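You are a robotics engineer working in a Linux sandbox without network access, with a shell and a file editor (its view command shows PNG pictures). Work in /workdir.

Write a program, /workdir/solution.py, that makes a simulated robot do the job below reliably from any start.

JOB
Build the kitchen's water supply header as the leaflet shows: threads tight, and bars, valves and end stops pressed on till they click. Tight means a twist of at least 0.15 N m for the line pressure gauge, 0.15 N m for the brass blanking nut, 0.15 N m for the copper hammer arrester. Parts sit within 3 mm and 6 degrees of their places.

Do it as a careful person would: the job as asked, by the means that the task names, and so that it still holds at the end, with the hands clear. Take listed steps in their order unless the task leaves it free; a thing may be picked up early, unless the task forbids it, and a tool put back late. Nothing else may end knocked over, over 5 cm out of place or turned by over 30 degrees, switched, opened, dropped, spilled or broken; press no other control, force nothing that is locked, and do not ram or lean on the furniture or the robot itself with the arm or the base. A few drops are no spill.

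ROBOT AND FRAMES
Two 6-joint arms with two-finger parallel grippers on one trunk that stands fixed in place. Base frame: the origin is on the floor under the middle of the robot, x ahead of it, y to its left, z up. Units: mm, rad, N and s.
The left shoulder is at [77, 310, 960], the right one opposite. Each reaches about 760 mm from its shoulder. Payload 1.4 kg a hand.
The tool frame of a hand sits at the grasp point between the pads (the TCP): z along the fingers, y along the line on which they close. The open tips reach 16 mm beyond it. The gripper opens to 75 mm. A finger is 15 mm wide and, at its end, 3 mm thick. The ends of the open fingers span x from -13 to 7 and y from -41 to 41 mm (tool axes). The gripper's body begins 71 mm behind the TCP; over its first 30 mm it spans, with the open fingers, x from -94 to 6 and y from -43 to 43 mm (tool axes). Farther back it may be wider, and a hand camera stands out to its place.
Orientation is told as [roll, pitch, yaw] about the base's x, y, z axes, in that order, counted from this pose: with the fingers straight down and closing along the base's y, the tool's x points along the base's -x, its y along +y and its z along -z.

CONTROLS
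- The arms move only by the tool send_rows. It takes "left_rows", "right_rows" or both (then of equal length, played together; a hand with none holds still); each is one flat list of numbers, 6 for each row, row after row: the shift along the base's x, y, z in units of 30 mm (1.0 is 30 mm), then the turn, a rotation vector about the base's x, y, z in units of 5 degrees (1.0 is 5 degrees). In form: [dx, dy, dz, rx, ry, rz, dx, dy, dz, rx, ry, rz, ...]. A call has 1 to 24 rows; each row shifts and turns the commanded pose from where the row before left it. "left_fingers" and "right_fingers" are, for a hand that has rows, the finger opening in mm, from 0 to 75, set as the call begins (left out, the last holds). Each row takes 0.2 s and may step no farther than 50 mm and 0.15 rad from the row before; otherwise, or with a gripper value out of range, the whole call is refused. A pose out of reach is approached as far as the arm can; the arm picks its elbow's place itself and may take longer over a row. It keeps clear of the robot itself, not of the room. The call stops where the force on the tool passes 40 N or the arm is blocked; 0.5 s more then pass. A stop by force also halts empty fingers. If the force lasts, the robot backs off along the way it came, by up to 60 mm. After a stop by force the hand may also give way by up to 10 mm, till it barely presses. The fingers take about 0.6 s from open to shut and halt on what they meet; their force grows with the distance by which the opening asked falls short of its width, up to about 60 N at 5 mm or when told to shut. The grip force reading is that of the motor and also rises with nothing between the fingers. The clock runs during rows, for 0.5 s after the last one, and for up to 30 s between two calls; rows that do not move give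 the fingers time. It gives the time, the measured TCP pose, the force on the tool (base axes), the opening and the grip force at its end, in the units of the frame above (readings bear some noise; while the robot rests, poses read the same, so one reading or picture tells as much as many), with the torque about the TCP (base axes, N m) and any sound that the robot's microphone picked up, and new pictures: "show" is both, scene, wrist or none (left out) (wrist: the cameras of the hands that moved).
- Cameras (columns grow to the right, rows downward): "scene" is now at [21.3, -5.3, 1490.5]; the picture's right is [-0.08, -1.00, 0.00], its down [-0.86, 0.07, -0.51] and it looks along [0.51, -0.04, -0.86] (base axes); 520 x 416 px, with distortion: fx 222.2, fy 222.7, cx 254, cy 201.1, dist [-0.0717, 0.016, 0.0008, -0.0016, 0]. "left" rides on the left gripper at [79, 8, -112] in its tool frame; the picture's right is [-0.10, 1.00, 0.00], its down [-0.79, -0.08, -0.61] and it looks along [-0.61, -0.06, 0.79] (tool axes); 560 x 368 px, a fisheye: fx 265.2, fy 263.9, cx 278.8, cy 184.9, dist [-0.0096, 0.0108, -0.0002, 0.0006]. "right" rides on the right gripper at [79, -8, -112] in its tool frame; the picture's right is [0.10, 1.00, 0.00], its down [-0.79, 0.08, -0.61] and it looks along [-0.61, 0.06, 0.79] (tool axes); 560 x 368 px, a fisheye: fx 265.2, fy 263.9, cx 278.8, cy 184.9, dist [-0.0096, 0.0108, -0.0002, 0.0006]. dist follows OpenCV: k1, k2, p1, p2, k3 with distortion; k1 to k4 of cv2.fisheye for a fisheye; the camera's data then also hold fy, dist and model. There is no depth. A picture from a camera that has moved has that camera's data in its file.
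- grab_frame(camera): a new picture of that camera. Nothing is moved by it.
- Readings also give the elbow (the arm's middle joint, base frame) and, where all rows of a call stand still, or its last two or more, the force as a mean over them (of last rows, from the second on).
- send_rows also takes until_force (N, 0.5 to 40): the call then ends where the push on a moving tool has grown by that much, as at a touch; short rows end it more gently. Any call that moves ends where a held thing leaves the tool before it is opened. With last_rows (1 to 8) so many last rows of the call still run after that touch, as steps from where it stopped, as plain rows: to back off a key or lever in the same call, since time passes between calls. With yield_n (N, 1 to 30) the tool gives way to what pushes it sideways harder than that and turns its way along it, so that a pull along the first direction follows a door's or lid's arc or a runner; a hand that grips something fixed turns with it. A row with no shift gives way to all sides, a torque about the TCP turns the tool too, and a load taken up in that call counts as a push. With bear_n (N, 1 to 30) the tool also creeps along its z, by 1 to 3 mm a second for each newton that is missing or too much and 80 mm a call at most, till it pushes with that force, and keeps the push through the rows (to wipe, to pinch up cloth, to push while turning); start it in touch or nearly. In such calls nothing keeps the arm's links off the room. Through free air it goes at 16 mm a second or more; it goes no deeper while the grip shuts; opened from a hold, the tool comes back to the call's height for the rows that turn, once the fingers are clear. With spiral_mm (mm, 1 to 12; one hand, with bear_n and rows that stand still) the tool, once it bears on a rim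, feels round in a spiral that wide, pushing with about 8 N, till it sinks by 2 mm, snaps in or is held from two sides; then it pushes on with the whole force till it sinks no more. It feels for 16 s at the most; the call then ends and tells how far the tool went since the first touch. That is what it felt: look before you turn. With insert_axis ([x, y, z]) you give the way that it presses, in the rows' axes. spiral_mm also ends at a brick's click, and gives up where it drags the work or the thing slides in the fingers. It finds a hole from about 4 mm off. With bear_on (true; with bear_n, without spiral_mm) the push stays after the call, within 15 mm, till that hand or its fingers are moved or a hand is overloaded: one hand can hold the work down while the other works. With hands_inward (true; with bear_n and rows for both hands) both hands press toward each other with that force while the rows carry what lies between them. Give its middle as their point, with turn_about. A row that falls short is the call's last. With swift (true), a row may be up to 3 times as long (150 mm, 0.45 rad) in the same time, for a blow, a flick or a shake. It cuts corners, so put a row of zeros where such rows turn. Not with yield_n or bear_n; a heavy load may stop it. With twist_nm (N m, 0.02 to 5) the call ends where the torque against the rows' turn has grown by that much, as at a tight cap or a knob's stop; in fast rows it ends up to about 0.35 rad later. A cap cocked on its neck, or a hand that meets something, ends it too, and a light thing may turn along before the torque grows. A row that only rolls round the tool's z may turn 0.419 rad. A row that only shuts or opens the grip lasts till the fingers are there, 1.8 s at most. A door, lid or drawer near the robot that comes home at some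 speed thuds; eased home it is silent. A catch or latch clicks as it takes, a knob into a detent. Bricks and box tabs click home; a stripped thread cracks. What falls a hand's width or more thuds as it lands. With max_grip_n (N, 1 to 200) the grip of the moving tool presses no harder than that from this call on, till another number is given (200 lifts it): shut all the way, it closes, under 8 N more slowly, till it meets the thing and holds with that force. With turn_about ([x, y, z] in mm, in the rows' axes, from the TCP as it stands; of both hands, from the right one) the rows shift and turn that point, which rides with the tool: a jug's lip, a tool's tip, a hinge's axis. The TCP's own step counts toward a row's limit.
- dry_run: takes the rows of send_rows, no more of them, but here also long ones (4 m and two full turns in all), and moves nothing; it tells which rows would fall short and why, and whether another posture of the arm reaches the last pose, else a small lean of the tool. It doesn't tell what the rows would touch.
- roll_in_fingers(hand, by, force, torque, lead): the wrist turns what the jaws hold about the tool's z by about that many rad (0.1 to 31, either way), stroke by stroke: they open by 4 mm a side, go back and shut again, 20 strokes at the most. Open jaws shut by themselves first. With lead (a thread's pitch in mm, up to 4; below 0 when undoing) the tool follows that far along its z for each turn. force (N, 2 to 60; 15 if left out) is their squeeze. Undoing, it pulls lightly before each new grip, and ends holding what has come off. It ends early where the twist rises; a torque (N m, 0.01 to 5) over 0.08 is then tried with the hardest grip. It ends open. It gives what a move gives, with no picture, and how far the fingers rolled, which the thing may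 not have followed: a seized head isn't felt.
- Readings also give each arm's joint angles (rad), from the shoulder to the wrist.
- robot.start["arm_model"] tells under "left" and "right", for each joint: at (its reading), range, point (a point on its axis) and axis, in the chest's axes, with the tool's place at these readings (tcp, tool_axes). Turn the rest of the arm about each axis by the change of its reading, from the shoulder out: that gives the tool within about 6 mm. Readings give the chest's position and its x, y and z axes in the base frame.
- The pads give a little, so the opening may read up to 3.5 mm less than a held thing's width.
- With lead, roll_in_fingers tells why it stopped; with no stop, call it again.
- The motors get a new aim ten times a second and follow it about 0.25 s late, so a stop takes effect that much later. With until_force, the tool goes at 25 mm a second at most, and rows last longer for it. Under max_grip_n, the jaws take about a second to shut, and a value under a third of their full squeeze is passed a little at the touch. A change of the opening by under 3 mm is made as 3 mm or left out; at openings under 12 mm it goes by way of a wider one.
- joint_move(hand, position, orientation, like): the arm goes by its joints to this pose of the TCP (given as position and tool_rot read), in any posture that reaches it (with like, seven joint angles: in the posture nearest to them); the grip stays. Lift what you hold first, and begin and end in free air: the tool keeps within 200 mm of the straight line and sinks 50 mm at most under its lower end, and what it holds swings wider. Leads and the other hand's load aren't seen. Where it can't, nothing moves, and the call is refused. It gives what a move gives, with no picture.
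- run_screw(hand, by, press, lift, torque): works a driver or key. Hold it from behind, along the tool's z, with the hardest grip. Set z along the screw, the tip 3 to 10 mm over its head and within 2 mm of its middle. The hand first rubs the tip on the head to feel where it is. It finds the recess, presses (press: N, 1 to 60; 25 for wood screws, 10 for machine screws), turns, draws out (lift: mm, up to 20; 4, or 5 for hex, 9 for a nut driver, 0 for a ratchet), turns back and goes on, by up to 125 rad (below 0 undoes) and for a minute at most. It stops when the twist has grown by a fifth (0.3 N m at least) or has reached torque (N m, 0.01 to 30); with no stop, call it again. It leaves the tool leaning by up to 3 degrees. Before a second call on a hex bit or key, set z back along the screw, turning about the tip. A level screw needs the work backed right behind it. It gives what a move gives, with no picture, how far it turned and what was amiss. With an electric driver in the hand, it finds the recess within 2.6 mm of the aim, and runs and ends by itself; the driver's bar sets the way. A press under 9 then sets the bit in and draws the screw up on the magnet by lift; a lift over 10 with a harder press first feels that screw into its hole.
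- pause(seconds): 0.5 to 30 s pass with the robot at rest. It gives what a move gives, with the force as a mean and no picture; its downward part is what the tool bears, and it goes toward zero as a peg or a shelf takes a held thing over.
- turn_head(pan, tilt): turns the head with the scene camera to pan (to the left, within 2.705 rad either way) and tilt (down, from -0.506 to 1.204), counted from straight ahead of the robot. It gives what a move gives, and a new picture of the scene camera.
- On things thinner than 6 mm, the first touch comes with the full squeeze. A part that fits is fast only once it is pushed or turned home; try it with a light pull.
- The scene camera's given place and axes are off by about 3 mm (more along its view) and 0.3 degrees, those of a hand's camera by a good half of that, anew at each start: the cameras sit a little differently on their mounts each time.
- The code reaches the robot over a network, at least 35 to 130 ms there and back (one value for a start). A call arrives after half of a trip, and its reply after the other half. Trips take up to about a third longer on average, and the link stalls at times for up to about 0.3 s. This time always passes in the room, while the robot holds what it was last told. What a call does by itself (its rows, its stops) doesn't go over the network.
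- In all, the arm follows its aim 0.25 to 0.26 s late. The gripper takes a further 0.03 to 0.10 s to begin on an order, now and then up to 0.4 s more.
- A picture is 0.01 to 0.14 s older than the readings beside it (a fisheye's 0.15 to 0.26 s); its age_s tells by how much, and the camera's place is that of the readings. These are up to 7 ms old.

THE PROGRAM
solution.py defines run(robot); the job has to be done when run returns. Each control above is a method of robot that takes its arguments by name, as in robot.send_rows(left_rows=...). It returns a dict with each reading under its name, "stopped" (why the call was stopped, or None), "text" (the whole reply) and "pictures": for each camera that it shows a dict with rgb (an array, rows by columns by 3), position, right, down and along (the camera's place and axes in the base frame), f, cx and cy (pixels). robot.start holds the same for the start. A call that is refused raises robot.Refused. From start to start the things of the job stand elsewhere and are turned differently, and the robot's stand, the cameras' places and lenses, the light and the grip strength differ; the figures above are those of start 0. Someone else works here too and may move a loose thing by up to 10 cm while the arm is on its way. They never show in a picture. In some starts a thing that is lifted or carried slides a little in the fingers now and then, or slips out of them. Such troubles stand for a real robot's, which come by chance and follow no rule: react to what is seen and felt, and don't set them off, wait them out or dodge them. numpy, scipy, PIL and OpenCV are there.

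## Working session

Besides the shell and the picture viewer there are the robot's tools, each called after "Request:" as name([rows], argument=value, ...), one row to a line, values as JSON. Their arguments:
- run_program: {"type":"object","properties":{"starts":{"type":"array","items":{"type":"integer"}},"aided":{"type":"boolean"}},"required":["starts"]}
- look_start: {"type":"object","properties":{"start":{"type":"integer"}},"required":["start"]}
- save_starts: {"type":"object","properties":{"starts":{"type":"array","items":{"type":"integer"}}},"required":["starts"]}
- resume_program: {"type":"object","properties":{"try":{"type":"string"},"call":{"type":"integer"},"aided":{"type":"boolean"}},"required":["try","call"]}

Start 0 reads:
time: 0.0
left_position: [269.8, 447.8, 973.0]
left_tool_rot: [0.017, 0.007, 0.0]
left_wrist_force: [-0.2, 0.1, 0.0]
left_ft_torque: [0.04, -0.02, 0.01]
left_finger_gap: 75.0
left_finger_force: 0.0
left_joint angles: [-0.517, 0.08, 0.0, 1.772, 1.288, 1.59, -0.517]
left_elbow: [95.9, 320.1, 1223.0]
right_position: [250.0, -477.2, 972.4]
right_tool_rot: [-0.016, 0.002, -0.003]
right_wrist_force: [-0.4, -0.7, 0.0]
right_ft_torque: [-0.04, 0.02, -0.01]
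right_finger_gap: 75.0
right_finger_force: 0.1
right_joint angles: [-0.641, 0.075, 0.0, 1.777, 1.281, 1.585, -0.637]
right_elbow: [92.0, -324.0, 1223.0]
chest position: [-0.1, -0.1, 959.9]
chest axes: [[1.0, -0.0004, 0.0], [0.0004, 1.0, 0.0], [0.0, 0.0, 1.0]]
head pan, tilt: [-0.079, 1.033]
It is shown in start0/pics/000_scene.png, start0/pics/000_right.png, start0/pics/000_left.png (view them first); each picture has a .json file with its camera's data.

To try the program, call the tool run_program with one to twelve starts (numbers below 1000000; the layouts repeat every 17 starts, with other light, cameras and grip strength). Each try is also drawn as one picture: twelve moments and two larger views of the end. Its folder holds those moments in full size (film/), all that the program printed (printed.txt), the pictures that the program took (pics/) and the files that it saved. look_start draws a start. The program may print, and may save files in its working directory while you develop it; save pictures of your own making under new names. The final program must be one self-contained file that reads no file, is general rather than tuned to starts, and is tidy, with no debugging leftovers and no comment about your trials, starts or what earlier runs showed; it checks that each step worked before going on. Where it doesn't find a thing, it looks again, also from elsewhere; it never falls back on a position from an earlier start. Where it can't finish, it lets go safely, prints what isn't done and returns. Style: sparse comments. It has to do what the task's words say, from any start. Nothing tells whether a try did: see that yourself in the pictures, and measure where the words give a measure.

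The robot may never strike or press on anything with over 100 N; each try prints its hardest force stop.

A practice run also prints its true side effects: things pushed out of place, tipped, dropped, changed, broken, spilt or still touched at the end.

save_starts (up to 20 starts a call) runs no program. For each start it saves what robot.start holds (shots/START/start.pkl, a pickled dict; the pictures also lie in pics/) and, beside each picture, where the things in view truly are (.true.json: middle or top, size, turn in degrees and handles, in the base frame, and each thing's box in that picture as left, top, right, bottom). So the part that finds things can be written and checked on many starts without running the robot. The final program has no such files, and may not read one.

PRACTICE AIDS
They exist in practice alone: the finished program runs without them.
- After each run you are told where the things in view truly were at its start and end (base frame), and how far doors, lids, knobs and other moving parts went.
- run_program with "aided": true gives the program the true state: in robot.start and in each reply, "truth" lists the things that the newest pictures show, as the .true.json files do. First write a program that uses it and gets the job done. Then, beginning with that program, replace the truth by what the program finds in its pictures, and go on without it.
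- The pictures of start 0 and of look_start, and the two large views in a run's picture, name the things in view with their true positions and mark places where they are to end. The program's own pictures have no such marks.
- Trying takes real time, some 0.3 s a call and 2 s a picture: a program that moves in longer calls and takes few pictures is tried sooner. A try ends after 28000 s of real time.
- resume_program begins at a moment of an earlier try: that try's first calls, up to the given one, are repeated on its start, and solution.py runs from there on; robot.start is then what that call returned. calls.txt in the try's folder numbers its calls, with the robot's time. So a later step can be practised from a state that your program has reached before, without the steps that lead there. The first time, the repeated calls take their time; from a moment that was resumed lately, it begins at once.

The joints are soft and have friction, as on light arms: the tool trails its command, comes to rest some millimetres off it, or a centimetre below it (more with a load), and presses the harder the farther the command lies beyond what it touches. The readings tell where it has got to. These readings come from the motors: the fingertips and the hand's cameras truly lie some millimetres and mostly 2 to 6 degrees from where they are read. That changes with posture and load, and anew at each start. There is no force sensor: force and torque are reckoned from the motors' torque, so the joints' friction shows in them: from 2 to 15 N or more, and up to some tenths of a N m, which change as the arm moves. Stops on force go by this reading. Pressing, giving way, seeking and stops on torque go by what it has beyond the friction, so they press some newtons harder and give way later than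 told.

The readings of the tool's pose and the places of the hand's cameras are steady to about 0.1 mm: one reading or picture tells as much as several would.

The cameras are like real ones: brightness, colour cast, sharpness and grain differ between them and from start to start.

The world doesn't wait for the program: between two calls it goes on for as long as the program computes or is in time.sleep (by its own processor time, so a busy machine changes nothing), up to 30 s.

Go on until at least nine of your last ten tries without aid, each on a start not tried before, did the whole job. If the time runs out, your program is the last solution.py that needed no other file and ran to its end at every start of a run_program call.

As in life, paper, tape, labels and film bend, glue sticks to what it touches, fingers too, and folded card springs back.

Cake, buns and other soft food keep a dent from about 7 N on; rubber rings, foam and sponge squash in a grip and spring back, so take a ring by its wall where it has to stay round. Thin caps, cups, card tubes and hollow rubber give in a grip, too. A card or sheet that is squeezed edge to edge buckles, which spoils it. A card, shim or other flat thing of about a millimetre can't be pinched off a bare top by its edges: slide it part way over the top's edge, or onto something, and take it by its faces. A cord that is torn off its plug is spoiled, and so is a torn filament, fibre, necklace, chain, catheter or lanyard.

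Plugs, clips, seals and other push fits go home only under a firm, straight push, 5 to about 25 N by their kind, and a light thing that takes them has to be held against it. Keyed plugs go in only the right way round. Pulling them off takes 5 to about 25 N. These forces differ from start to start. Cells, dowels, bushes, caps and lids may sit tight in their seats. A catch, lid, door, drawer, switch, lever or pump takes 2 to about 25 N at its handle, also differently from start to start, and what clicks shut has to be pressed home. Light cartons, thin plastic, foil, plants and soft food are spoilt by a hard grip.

```bash
cd /workdir; ls -laR . | head -50; cat start0/pics/*.json; nproc; free -g; python3 -c "import cv2, scipy, numpy; print(cv2.__version__, scipy.__version__, numpy.__version__)"; pip list 2>/dev/null
```

```text
.:
total 16
drwxr-xr-x  4 agent agent 4096 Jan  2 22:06 .
drwxr-xr-x 22 root  root  4096 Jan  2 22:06 ..
drwxr-xr-x  2 agent agent 4096 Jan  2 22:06 pics
drwxr-xr-x  3 agent agent 4096 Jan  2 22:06 start0

./pics:
total 8
drwxr-xr-x 2 agent agent 4096 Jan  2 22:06 .
drwxr-xr-x 4 agent agent 4096 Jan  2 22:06 ..

./start0:
total 12
drwxr-xr-x 3 agent agent 4096 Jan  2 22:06 .
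drwxr-xr-x 4 agent agent 4096 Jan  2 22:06 ..
drwxr-xr-x 2 agent agent 4096 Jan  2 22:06 pics

./start0/pics:
total 972
drwxr-xr-x 2 agent agent   4096 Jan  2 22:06 .
drwxr-xr-x 3 agent agent   4096 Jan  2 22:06 ..
-rw-r--r-- 1 agent agent    273 Jan  1  1970 000_left.json
-rw-r--r-- 1 agent agent 316126 Jan  1  1970 000_left.png
-rw-r--r-- 1 agent agent    274 Jan  1  1970 000_right.json
-rw-r--r-- 1 agent agent 323211 Jan  1  1970 000_right.png
-rw-r--r-- 1 agent agent    271 Jan  1  1970 000_scene.json
-rw-r--r-- 1 agent agent 330920 Jan  1  1970 000_scene.png
{"position": [190.5, 453.0, 1086.2], "right": [0.0981, 0.995, 0.0167], "down": [0.7914, -0.0882, 0.6048], "along": [0.6033, -0.0461, -0.7962], "f": 265.2, "cx": 278.8, "cy": 184.9, "fy": 263.9, "dist": [-0.0096, 0.0108, -0.0002, 0.0006], "model": "fisheye", "age_s": 0.214}{"position": [171.3, -483.3, 1085.0], "right": [-0.0931, 0.9955, -0.014], "down": [0.7886, 0.0823, 0.6094], "along": [0.6078, 0.0456, -0.7928], "f": 265.2, "cx": 278.8, "cy": 184.9, "fy": 263.9, "dist": [-0.0096, 0.0108, -0.0002, 0.0006], "model": "fisheye", "age_s": 0.182}{"position": [21.3, -5.3, 1490.5], "right": [-0.0788, -0.9969, 0.0], "down": [-0.8563, 0.0677, -0.512], "along": [0.5104, -0.0403, -0.859], "f": 222.2, "cx": 254.0, "cy": 201.1, "fy": 222.7, "dist": [-0.0717, 0.016, 0.0008, -0.0016, 0], "model": "radial", "age_s": 0.048}2
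               total        used        free      shared  buff/cache   available
Mem:               3           0           3           0           0           3
Swap:              0           0           0
4.12.0 1.16.1 2.3.5
```

View /workdir/start0/pics/000_scene.png

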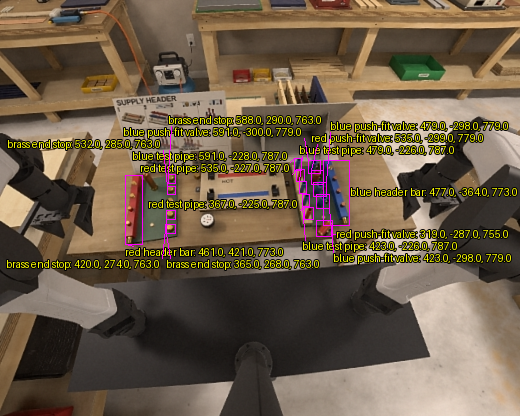

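View /workdir/start0/pics/000_right.png

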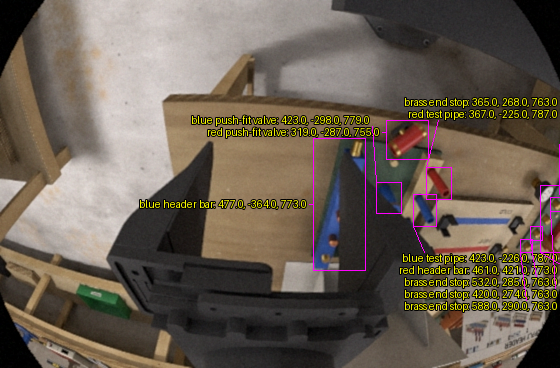

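View /workdir/start0/pics/000_left.png

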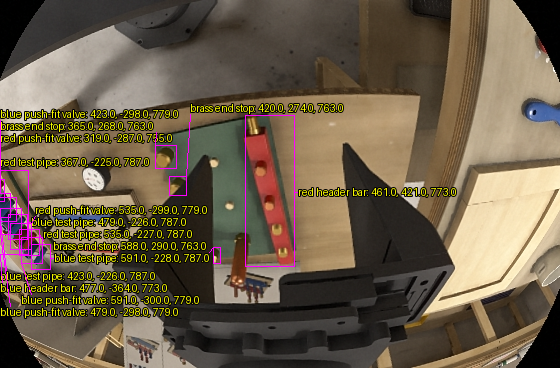

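Request:
save_starts(starts=[0,1,2,3,4,5,6,7,8,9,10,11,12,13,14,15,16])

```text
shots/0: start.pkl, pics/000_scene.true.json, pics/000_right.true.json, pics/000_left.true.json
shots/1: start.pkl, pics/000_scene.true.json, pics/000_right.true.json, pics/000_left.true.json
shots/2: start.pkl, pics/000_scene.true.json, pics/000_right.true.json, pics/000_left.true.json
shots/3: start.pkl, pics/000_scene.true.json, pics/000_right.true.json, pics/000_left.true.json
shots/4: start.pkl, pics/000_scene.true.json, pics/000_right.true.json, pics/000_left.true.json
shots/5: start.pkl, pics/000_scene.true.json, pics/000_right.true.json, pics/000_left.true.json
shots/6: start.pkl, pics/000_scene.true.json, pics/000_right.true.json, pics/000_left.true.json
shots/7: start.pkl, pics/000_scene.true.json, pics/000_right.true.json, pics/000_left.true.json
shots/8: start.pkl, pics/000_scene.true.json, pics/000_right.true.json, pics/000_left.true.json
shots/9: start.pkl, pics/000_scene.true.json, pics/000_right.true.json, pics/000_left.true.json
shots/10: start.pkl, pics/000_scene.true.json, pics/000_right.true.json, pics/000_left.true.json
shots/11: start.pkl, pics/000_scene.true.json, pics/000_right.true.json, pics/000_left.true.json
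shots/12: start.pkl, pics/000_scene.true.json, pics/000_right.true.json, pics/000_left.true.json
shots/13: start.pkl, pics/000_scene.true.json, pics/000_right.true.json, pics/000_left.true.json
shots/14: start.pkl, pics/000_scene.true.json, pics/000_right.true.json, pics/000_left.true.json
shots/15: start.pkl, pics/000_scene.true.json, pics/000_right.true.json, pics/000_left.true.json
shots/16: start.pkl, pics/000_scene.true.json, pics/000_right.true.json, pics/000_left.true.json
```

```bash
cd /workdir; ls -R shots/0; cat shots/0/pics/000_scene.true.json; echo; python3 -c "
import pickle
d=pickle.load(open('shots/0/start.pkl','rb'))
for k,v in d.items():
    if k!='pictures': print(k,':',v)
print({k:{a:(b if a!='rgb' else b.shape) for a,b in v.items()} for k,v in d['pictures'].items()})
"
```

```text
shots/0:
pics
start.pkl

shots/0/pics:
000_left.json
000_left.png
000_left.true.json
000_right.json
000_right.png
000_right.true.json
000_scene.json
000_scene.png
000_scene.true.json
{"time_s": 0.0, "things": [{"name": "red test pipe", "centre": [367.0, -225.0, 787.0], "size": [16.0, 16.0, 75.0], "yaw": -91.0, "tilt": 0, "foot_top_z": [750.0, 825.0], "box": [304, 207, 313, 219]}, {"name": "red test pipe", "centre": [535.0, -227.0, 787.0], "size": [16.0, 16.0, 75.0], "yaw": -91.0, "tilt": 0, "foot_top_z": [750.0, 825.0], "box": [296, 169, 304, 181]}, {"name": "blue test pipe", "centre": [423.0, -226.0, 787.0], "size": [16.0, 16.0, 75.0], "yaw": -91.0, "tilt": 0, "foot_top_z": [750.0, 825.0], "box": [302, 194, 309, 206]}, {"name": "blue test pipe", "centre": [591.0, -228.0, 787.0], "size": [16.0, 16.0, 75.0], "yaw": -91.0, "tilt": 0, "foot_top_z": [750.0, 825.0], "box": [294, 158, 301, 170]}, {"name": "blue test pipe", "centre": [479.0, -226.0, 787.0], "size": [16.0, 16.0,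 75.0], "yaw": -91.0, "tilt": 0, "foot_top_z": [750.0, 825.0], "box": [299, 181, 306, 193]}, {"name": "red header bar", "centre": [461.0, 421.0, 773.0], "size": [292.0, 28.0, 46.0], "yaw": 6.0, "tilt": 0, "foot_top_z": [750.0, 796.0], "box": [125, 175, 142, 244]}, {"name": "red push-fit valve", "centre": [319.0, -287.0, 755.0], "size": [26.0, 38.0, 58.0], "yaw": -164.0, "tilt": 102, "foot_top_z": [729.0, 781.0], "box": [316, 220, 332, 236]}, {"name": "brass end stop", "centre": [365.0, 268.0, 763.0], "size": [25.0, 25.0, 26.0], "yaw": -84.0, "tilt": 0, "foot_top_z": [750.0, 776.0], "box": [166, 224, 175, 233]}, {"name": "red push-fit valve", "centre": [535.0, -299.0, 779.0], "size": [26.0, 38.0, 58.0], "yaw": -1.0, "tilt": 0, "foot_top_z": [750.0, 808.0], "box": [311, 170, 323, 184]}, {"name": "brass end stop", "centre": [532.0, 285.0, 763.0], "size": [25.0, 25.0, 26.0], "yaw": -84.0, "tilt": 0, "foot_top_z": [750.0, 776.0], "box": [167, 186, 175, 194]}, {"name": "blue header bar", "centre": [477.0, -364.0, 773.0], "size": [292.0, 28.0, 46.0], "yaw": -1.0, "tilt": 0, "foot_top_z": [750.0, 796.0], "box": [323, 160, 349, 225]}, {"name": "blue push-fit valve", "centre": [423.0, -298.0, 779.0], "size": [26.0, 38.0, 58.0], "yaw": -1.0, "tilt": 0, "foot_top_z": [750.0, 808.0], "box": [316, 194, 329, 208]}, {"name": "brass end stop", "centre": [420.0, 274.0, 763.0], "size": [25.0, 25.0, 26.0], "yaw": -84.0, "tilt": 0, "foot_top_z": [750.0, 776.0], "box": [166, 210, 175, 219]}, {"name": "blue push-fit valve", "centre": [591.0, -300.0, 779.0], "size": [26.0, 38.0, 58.0], "yaw": -1.0, "tilt": 0, "foot_top_z": [750.0, 808.0], "box": [308, 160, 320, 173]}, {"name": "brass end stop", "centre": [588.0, 290.0, 763.0], "size": [25.0, 25.0, 26.0], "yaw": -84.0, "tilt": 0, "foot_top_z": [750.0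, 776.0], "box": [168, 174, 175, 183]}, {"name": "blue push-fit valve", "centre": [479.0, -298.0, 779.0], "size": [26.0, 38.0, 58.0], "yaw": -1.0, "tilt": 0, "foot_top_z": [750.0, 808.0], "box": [313, 182, 326, 196]}]}
stopped : None
text : time: 0.0
left_position: [269.8, 447.8, 973.0]
left_tool_rot: [0.017, 0.007, 0.0]
left_wrist_force: [-0.2, 0.1, 0.0]
left_ft_torque: [0.04, -0.02, 0.01]
left_finger_gap: 75.0
left_finger_force: 0.0
left_joint angles: [-0.517, 0.08, 0.0, 1.772, 1.288, 1.59, -0.517]
left_elbow: [95.9, 320.1, 1223.0]
right_position: [250.0, -477.2, 972.4]
right_tool_rot: [-0.016, 0.002, -0.003]
right_wrist_force: [-0.4, -0.7, 0.0]
right_ft_torque: [-0.04, 0.02, -0.01]
right_finger_gap: 75.0
right_finger_force: 0.1
right_joint angles: [-0.641, 0.075, 0.0, 1.777, 1.281, 1.585, -0.637]
right_elbow: [92.0, -324.0, 1223.0]
chest position: [-0.1, -0.1, 959.9]
chest axes: [[1.0, -0.0004, 0.0], [0.0004, 1.0, 0.0], [0.0, 0.0, 1.0]]
head pan, tilt: [-0.079, 1.033]
time : 0.0
left_position : [269.8, 447.8, 973.0]
left_tool_rot : [0.017, 0.007, 0.0]
left_wrist_force : [-0.2, 0.1, 0.0]
left_ft_torque : [0.04, -0.02, 0.01]
left_finger_gap : 75.0
left_finger_force : 0.0
left_joint angles : [-0.517, 0.08, 0.0, 1.772, 1.288, 1.59, -0.517]
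left_elbow : [95.9, 320.1, 1223.0]
right_position : [250.0, -477.2, 972.4]
right_tool_rot : [-0.016, 0.002, -0.003]
right_wrist_force : [-0.4, -0.7, 0.0]
right_ft_torque : [-0.04, 0.02, -0.01]
right_finger_gap : 75.0
right_finger_force : 0.1
right_joint angles : [-0.641, 0.075, 0.0, 1.777, 1.281, 1.585, -0.637]
right_elbow : [92.0, -324.0, 1223.0]
chest position : [-0.1, -0.1, 959.9]
chest axes : [[1.0, -0.0004, 0.0], [0.0004, 1.0, 0.0], [0.0, 0.0, 1.0]]
head pan, tilt : [-0.079, 1.033]
arm_model : {'left': {'at': [-0.51714, 0.07976, 0.0, 1.77151, 1.2884, 1.5893, -0.51662], 'range': [[-2.58309, 3.01942], [-1.53589, 2.05949], [0.0, 0.0], [0.03491, 3.05433], [-1.53589, 1.53589], [0.03491, 3.10669], [-2.05949, 2.05949]], 'point': [[60.0, 300.0, -40.9], [77.4, 309.9, 0.0], [77.4, 309.9, 0.0], [95.7, 320.3, 263.2], [314.8, 444.9, 253.0], [349.2, 464.5, 179.1], [314.6, 445.6, 143.7]], 'axis': [[0.0, 0.0, -1.0], [-0.4944, 0.8692, 0.0], [0.0, 0.0, 0.0], [-0.4944, 0.8692, 0.0], [-0.4944, 0.8692, 0.0], [0.8692, 0.4944, 0.0019], [0.0074, -0.017, 0.9998]], 'slides': [False, False, False, False, False, False, False], 'tcp': [269.6, 447.8, 13.1], 'tool_axes': [[-1.0, -0.0006, 0.0074], [-0.0005, 0.9999, 0.017], [-0.0074, 0.017, -0.9998]]}, 'right': {'at': [-0.64001, 0.0754, 0.0, 1.77762, 1.2816, 1.58406, -0.63722], 'range': [[-2.58309, 3.01942], [-1.53589, 2.05949], [0.0, 0.0], [0.03491, 3.05433], [-1.53589, 1.53589], [0.03491, 3.10669], [-2.05949, 2.05949]], 'point': [[60.0, -300.0, -40.9], [76.1, -311.9, 0.0], [76.1, -311.9, 0.0], [92.0, -323.8, 263.3], [294.1, -474.3, 252.7], [326.2, -498.2, 179.0], [294.5, -475.1, 143.4]], 'axis': [[0.0, 0.0, 1.0], [0.5972, 0.8021, 0.0], [0.0, 0.0, 0.0], [0.5972, 0.8021, 0.0], [0.5972, 0.8021, 0.0], [-0.8021, 0.5972, -0.0071], [-0.0022, -0.0149, -0.9999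]], 'slides': [False, False, False, False, False, False, False], 'tcp': [250.2, -477.0, 12.5], 'tool_axes': [[-1.0, 0.0029, 0.0022], [0.0029, 0.9999, -0.0149], [-0.0022, -0.0149, -0.9999]]}}
{'scene': {'position': array([  21.3,   -5.3, 1490.5]), 'right': array([-0.0788, -0.9969,  0.    ]), 'down': array([-0.8563,  0.0677, -0.512 ]), 'along': array([ 0.5104, -0.0403, -0.859 ]), 'f': 222.2, 'cx': 254.0, 'cy': 201.1, 'fy': 222.7, 'dist': array([-0.0717,  0.016 ,  0.0008, -0.0016,  0.    ]), 'model': 'radial', 'age_s': 0.048, 'rgb': (416, 520, 3)}, 'right': {'position': array([ 171.3, -483.3, 1085. ]), 'right': array([-0.0931,  0.9955, -0.014 ]), 'down': array([0.7886, 0.0823, 0.6094]), 'along': array([ 0.6078,  0.0456, -0.7928]), 'f': 265.2, 'cx': 278.8, 'cy': 184.9, 'fy': 263.9, 'dist': array([-0.0096,  0.0108, -0.0002,  0.0006]), 'model': 'fisheye', 'age_s': 0.182, 'rgb': (368, 560, 3)}, 'left': {'position': array([ 190.5,  453. , 1086.2]), 'right': array([0.0981, 0.995 , 0.0167]), 'down': array([ 0.7914, -0.0882,  0.6048]), 'along': array([ 0.6033, -0.0461, -0.7962]), 'f': 265.2, 'cx': 278.8, 'cy': 184.9, 'fy': 263.9, 'dist': array([-0.0096,  0.0108, -0.0002,  0.0006]), 'model': 'fisheye', 'age_s': 0.214, 'rgb': (368, 560, 3)}}
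```

```bash
cd /workdir; mkdir -p v; cat > up.py <<'E'
import sys,cv2
def up(p,out,box=None,s=3):
    im=cv2.imread(p)
    if box: im=im[box[1]:box[3],box[0]:box[2]]
    cv2.imwrite(out,cv2.resize(im,None,fx=s,fy=s,interpolation=cv2.INTER_CUBIC))
if __name__=='__main__':
    a=sys.argv
    up(a[1],a[2],[int(x) for x in a[4:8]] or None,float(a[3]))
E
python3 up.py shots/0/pics/000_scene.png v/a.png 5 90 80 380 280
python3 - <<'E'
import json
for s in range(17):
    d=json.load(open(f'/workdir/shots/{s}/pics/000_scene.true.json'))
    print(s)
    if s<4:
      for t in sorted(d['things'],key=lambda t:t['name']): print('   ',t['name'],t['centre'],t['size'],t['yaw'],t['tilt'],t['foot_top_z'],{k:v for k,v in t.items() if k not in('name','centre','size','yaw','tilt','foot_top_z','box')})
E
```

```text
0
    blue header bar [477.0, -364.0, 773.0] [292.0, 28.0, 46.0] -1.0 0 [750.0, 796.0] {}
    blue push-fit valve [423.0, -298.0, 779.0] [26.0, 38.0, 58.0] -1.0 0 [750.0, 808.0] {}
    blue push-fit valve [591.0, -300.0, 779.0] [26.0, 38.0, 58.0] -1.0 0 [750.0, 808.0] {}
    blue push-fit valve [479.0, -298.0, 779.0] [26.0, 38.0, 58.0] -1.0 0 [750.0, 808.0] {}
    blue test pipe [423.0, -226.0, 787.0] [16.0, 16.0, 75.0] -91.0 0 [750.0, 825.0] {}
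    blue test pipe [591.0, -228.0, 787.0] [16.0, 16.0, 75.0] -91.0 0 [750.0, 825.0] {}
    blue test pipe [479.0, -226.0, 787.0] [16.0, 16.0, 75.0] -91.0 0 [750.0, 825.0] {}
    brass end stop [365.0, 268.0, 763.0] [25.0, 25.0, 26.0] -84.0 0 [750.0, 776.0] {}
    brass end stop [532.0, 285.0, 763.0] [25.0, 25.0, 26.0] -84.0 0 [750.0, 776.0] {}
    brass end stop [420.0, 274.0, 763.0] [25.0, 25.0, 26.0] -84.0 0 [750.0, 776.0] {}
    brass end stop [588.0, 290.0, 763.0] [25.0, 25.0, 26.0] -84.0 0 [750.0, 776.0] {}
    red header bar [461.0, 421.0, 773.0] [292.0, 28.0, 46.0] 6.0 0 [750.0, 796.0] {}
    red push-fit valve [319.0, -287.0, 755.0] [26.0, 38.0, 58.0] -164.0 102 [729.0, 781.0] {}
    red push-fit valve [535.0, -299.0, 779.0] [26.0, 38.0, 58.0] -1.0 0 [750.0, 808.0] {}
    red test pipe [367.0, -225.0, 787.0] [16.0, 16.0, 75.0] -91.0 0 [750.0, 825.0] {}
    red test pipe [535.0, -227.0, 787.0] [16.0, 16.0, 75.0] -91.0 0 [750.0, 825.0] {}
1
    blue header bar [467.0, -368.0, 773.0] [292.0, 28.0, 46.0] -7.0 0 [750.0, 796.0] {}
    blue push-fit valve [420.0, -296.0, 779.0] [26.0, 38.0, 58.0] -7.0 0 [750.0, 808.0] {}
    blue push-fit valve [587.0, -316.0, 779.0] [26.0, 38.0, 58.0] -7.0 0 [750.0, 808.0] {}
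    blue push-fit valve [475.0, -303.0, 779.0] [26.0, 38.0, 58.0] -7.0 0 [750.0, 808.0] {}
    blue test pipe [428.0, -225.0, 787.0] [16.0, 16.0, 75.0] -97.0 0 [750.0, 825.0] {}
    blue test pipe [595.0, -245.0, 787.0] [16.0, 16.0, 75.0] -97.0 0 [750.0, 825.0] {}
    blue test pipe [484.0, -231.0, 787.0] [16.0, 16.0, 75.0] -97.0 0 [750.0, 825.0] {}
    brass end stop [348.0, 244.0, 763.0] [25.0, 25.0, 26.0] -89.0 0 [750.0, 776.0] {}
    brass end stop [516.0, 248.0, 763.0] [25.0, 25.0, 26.0] -89.0 0 [750.0, 776.0] {}
    brass end stop [404.0, 245.0, 763.0] [25.0, 25.0, 26.0] -89.0 0 [750.0, 776.0] {}
    brass end stop [572.0, 249.0, 763.0] [25.0, 25.0, 26.0] -89.0 0 [750.0, 776.0] {}
    red header bar [456.0, 388.0, 773.0] [292.0, 28.0, 46.0] 1.0 0 [750.0, 796.0] {}
    red push-fit valve [364.0, -289.0, 779.0] [26.0, 38.0, 58.0] -7.0 0 [750.0, 808.0] {}
    red push-fit valve [531.0, -309.0, 779.0] [26.0, 38.0, 58.0] -7.0 0 [750.0, 808.0] {}
    red test pipe [373.0, -218.0, 787.0] [16.0, 16.0, 75.0] -97.0 0 [750.0, 825.0] {}
    red test pipe [540.0, -238.0, 787.0] [16.0, 16.0, 75.0] -97.0 0 [750.0, 825.0] {}
2
    blue header bar [474.0, -353.0, 773.0] [292.0, 28.0, 46.0] -5.0 0 [750.0, 796.0] {}
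    blue push-fit valve [425.0, -283.0, 779.0] [26.0, 38.0, 58.0] -5.0 0 [750.0, 808.0] {}
    blue push-fit valve [593.0, -298.0, 779.0] [26.0, 38.0, 58.0] -5.0 0 [750.0, 808.0] {}
    blue push-fit valve [481.0, -288.0, 779.0] [26.0, 38.0, 58.0] -5.0 0 [750.0, 808.0] {}
    blue test pipe [432.0, -211.0, 787.0] [16.0, 16.0, 75.0] -95.0 0 [750.0, 825.0] {}
    blue test pipe [599.0, -227.0, 787.0] [16.0, 16.0, 75.0] -95.0 0 [750.0, 825.0] {}
    blue test pipe [488.0, -216.0, 787.0] [16.0, 16.0, 75.0] -95.0 0 [750.0, 825.0] {}
    brass end stop [359.0, 265.0, 763.0] [25.0, 25.0, 26.0] -89.0 0 [750.0, 776.0] {}
    brass end stop [527.0, 268.0, 763.0] [25.0, 25.0, 26.0] -89.0 0 [750.0, 776.0] {}
    brass end stop [415.0, 266.0, 763.0] [25.0, 25.0, 26.0] -89.0 0 [750.0, 776.0] {}
    brass end stop [583.0, 270.0, 763.0] [25.0, 25.0, 26.0] -89.0 0 [750.0, 776.0] {}
    red header bar [467.0, 409.0, 773.0] [292.0, 28.0, 46.0] 1.0 0 [750.0, 796.0] {}
    red push-fit valve [356.0, -267.0, 763.0] [26.0, 38.0, 58.0] 171.0 90 [749.0, 778.0] {}
    red push-fit valve [537.0, -293.0, 779.0] [26.0, 38.0, 58.0] -5.0 0 [750.0, 808.0] {}
    red test pipe [376.0, -206.0, 787.0] [16.0, 16.0, 75.0] -95.0 0 [750.0, 825.0] {}
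    red test pipe [543.0, -221.0, 787.0] [16.0, 16.0, 75.0] -95.0 0 [750.0, 825.0] {}
3
    blue header bar [479.0, -355.0, 773.0] [292.0, 28.0, 46.0] -2.0 0 [750.0, 796.0] {}
    blue push-fit valve [426.0, -287.0, 779.0] [26.0, 38.0, 58.0] -2.0 0 [750.0, 808.0] {}
    blue push-fit valve [594.0, -294.0, 779.0] [26.0, 38.0, 58.0] -2.0 0 [750.0, 808.0] {}
    blue push-fit valve [482.0, -289.0, 779.0] [26.0, 38.0, 58.0] -2.0 0 [750.0, 808.0] {}
    blue test pipe [429.0, -215.0, 787.0] [16.0, 16.0, 75.0] -92.0 0 [750.0, 825.0] {}
    blue test pipe [597.0, -222.0, 787.0] [16.0, 16.0, 75.0] -92.0 0 [750.0, 825.0] {}
    blue test pipe [485.0, -217.0, 787.0] [16.0, 16.0, 75.0] -92.0 0 [750.0, 825.0] {}
    brass end stop [370.0, 206.0, 763.0] [25.0, 25.0, 26.0] -86.0 0 [750.0, 776.0] {}
    brass end stop [537.0, 219.0, 763.0] [25.0, 25.0, 26.0] -86.0 0 [750.0, 776.0] {}
    brass end stop [426.0, 211.0, 763.0] [25.0, 25.0, 26.0] -86.0 0 [750.0, 776.0] {}
    brass end stop [593.0, 223.0, 763.0] [25.0, 25.0, 26.0] -86.0 0 [750.0, 776.0] {}
    red header bar [470.0, 356.0, 773.0] [292.0, 28.0, 46.0] 4.0 0 [750.0, 796.0] {}
    red push-fit valve [370.0, -285.0, 779.0] [26.0, 38.0, 58.0] -2.0 0 [750.0, 808.0] {}
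    red push-fit valve [538.0, -292.0, 779.0] [26.0, 38.0, 58.0] -2.0 0 [750.0, 808.0] {}
    red test pipe [373.0, -213.0, 787.0] [16.0, 16.0, 75.0] -92.0 0 [750.0, 825.0] {}
    red test pipe [541.0, -220.0, 787.0] [16.0, 16.0, 75.0] -92.0 0 [750.0, 825.0] {}
4
5
6
7
8
9
10
11
12
13
14
15
16
```

View /workdir/v/a.png

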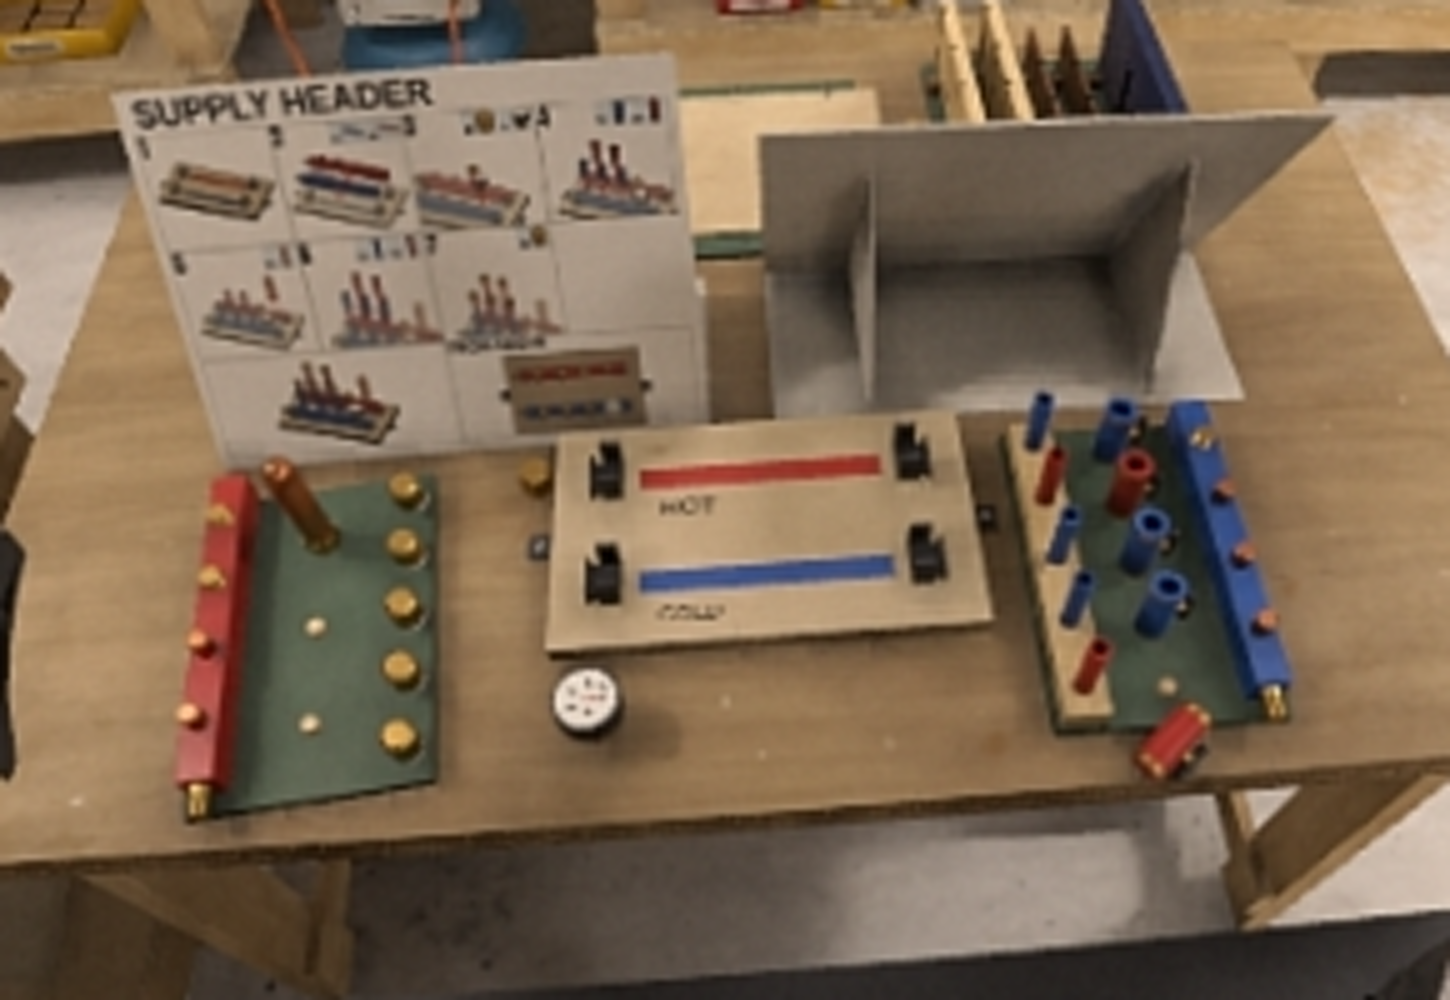

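```bash
cd /workdir; python3 - <<'E'
import cv2,numpy as np
for k,ss in enumerate([range(1,7),range(7,13),range(13,17)]):
    ims=[]
    for s in ss:
        im=cv2.imread(f'shots/{s}/pics/000_scene.png')[70:290,90:420]
        im=cv2.resize(im,None,fx=2.6,fy=2.6,interpolation=cv2.INTER_CUBIC)
        cv2.putText(im,str(s),(10,40),0,1.2,(0,255,255),3)
        ims.append(im)
    while len(ims)<6: ims.append(ims[0]*0)
    cv2.imwrite(f'v/m{k}.png',np.vstack([np.hstack(ims[i:i+2]) for i in (0,2,4)]))
E
```

```text
(no output)
```

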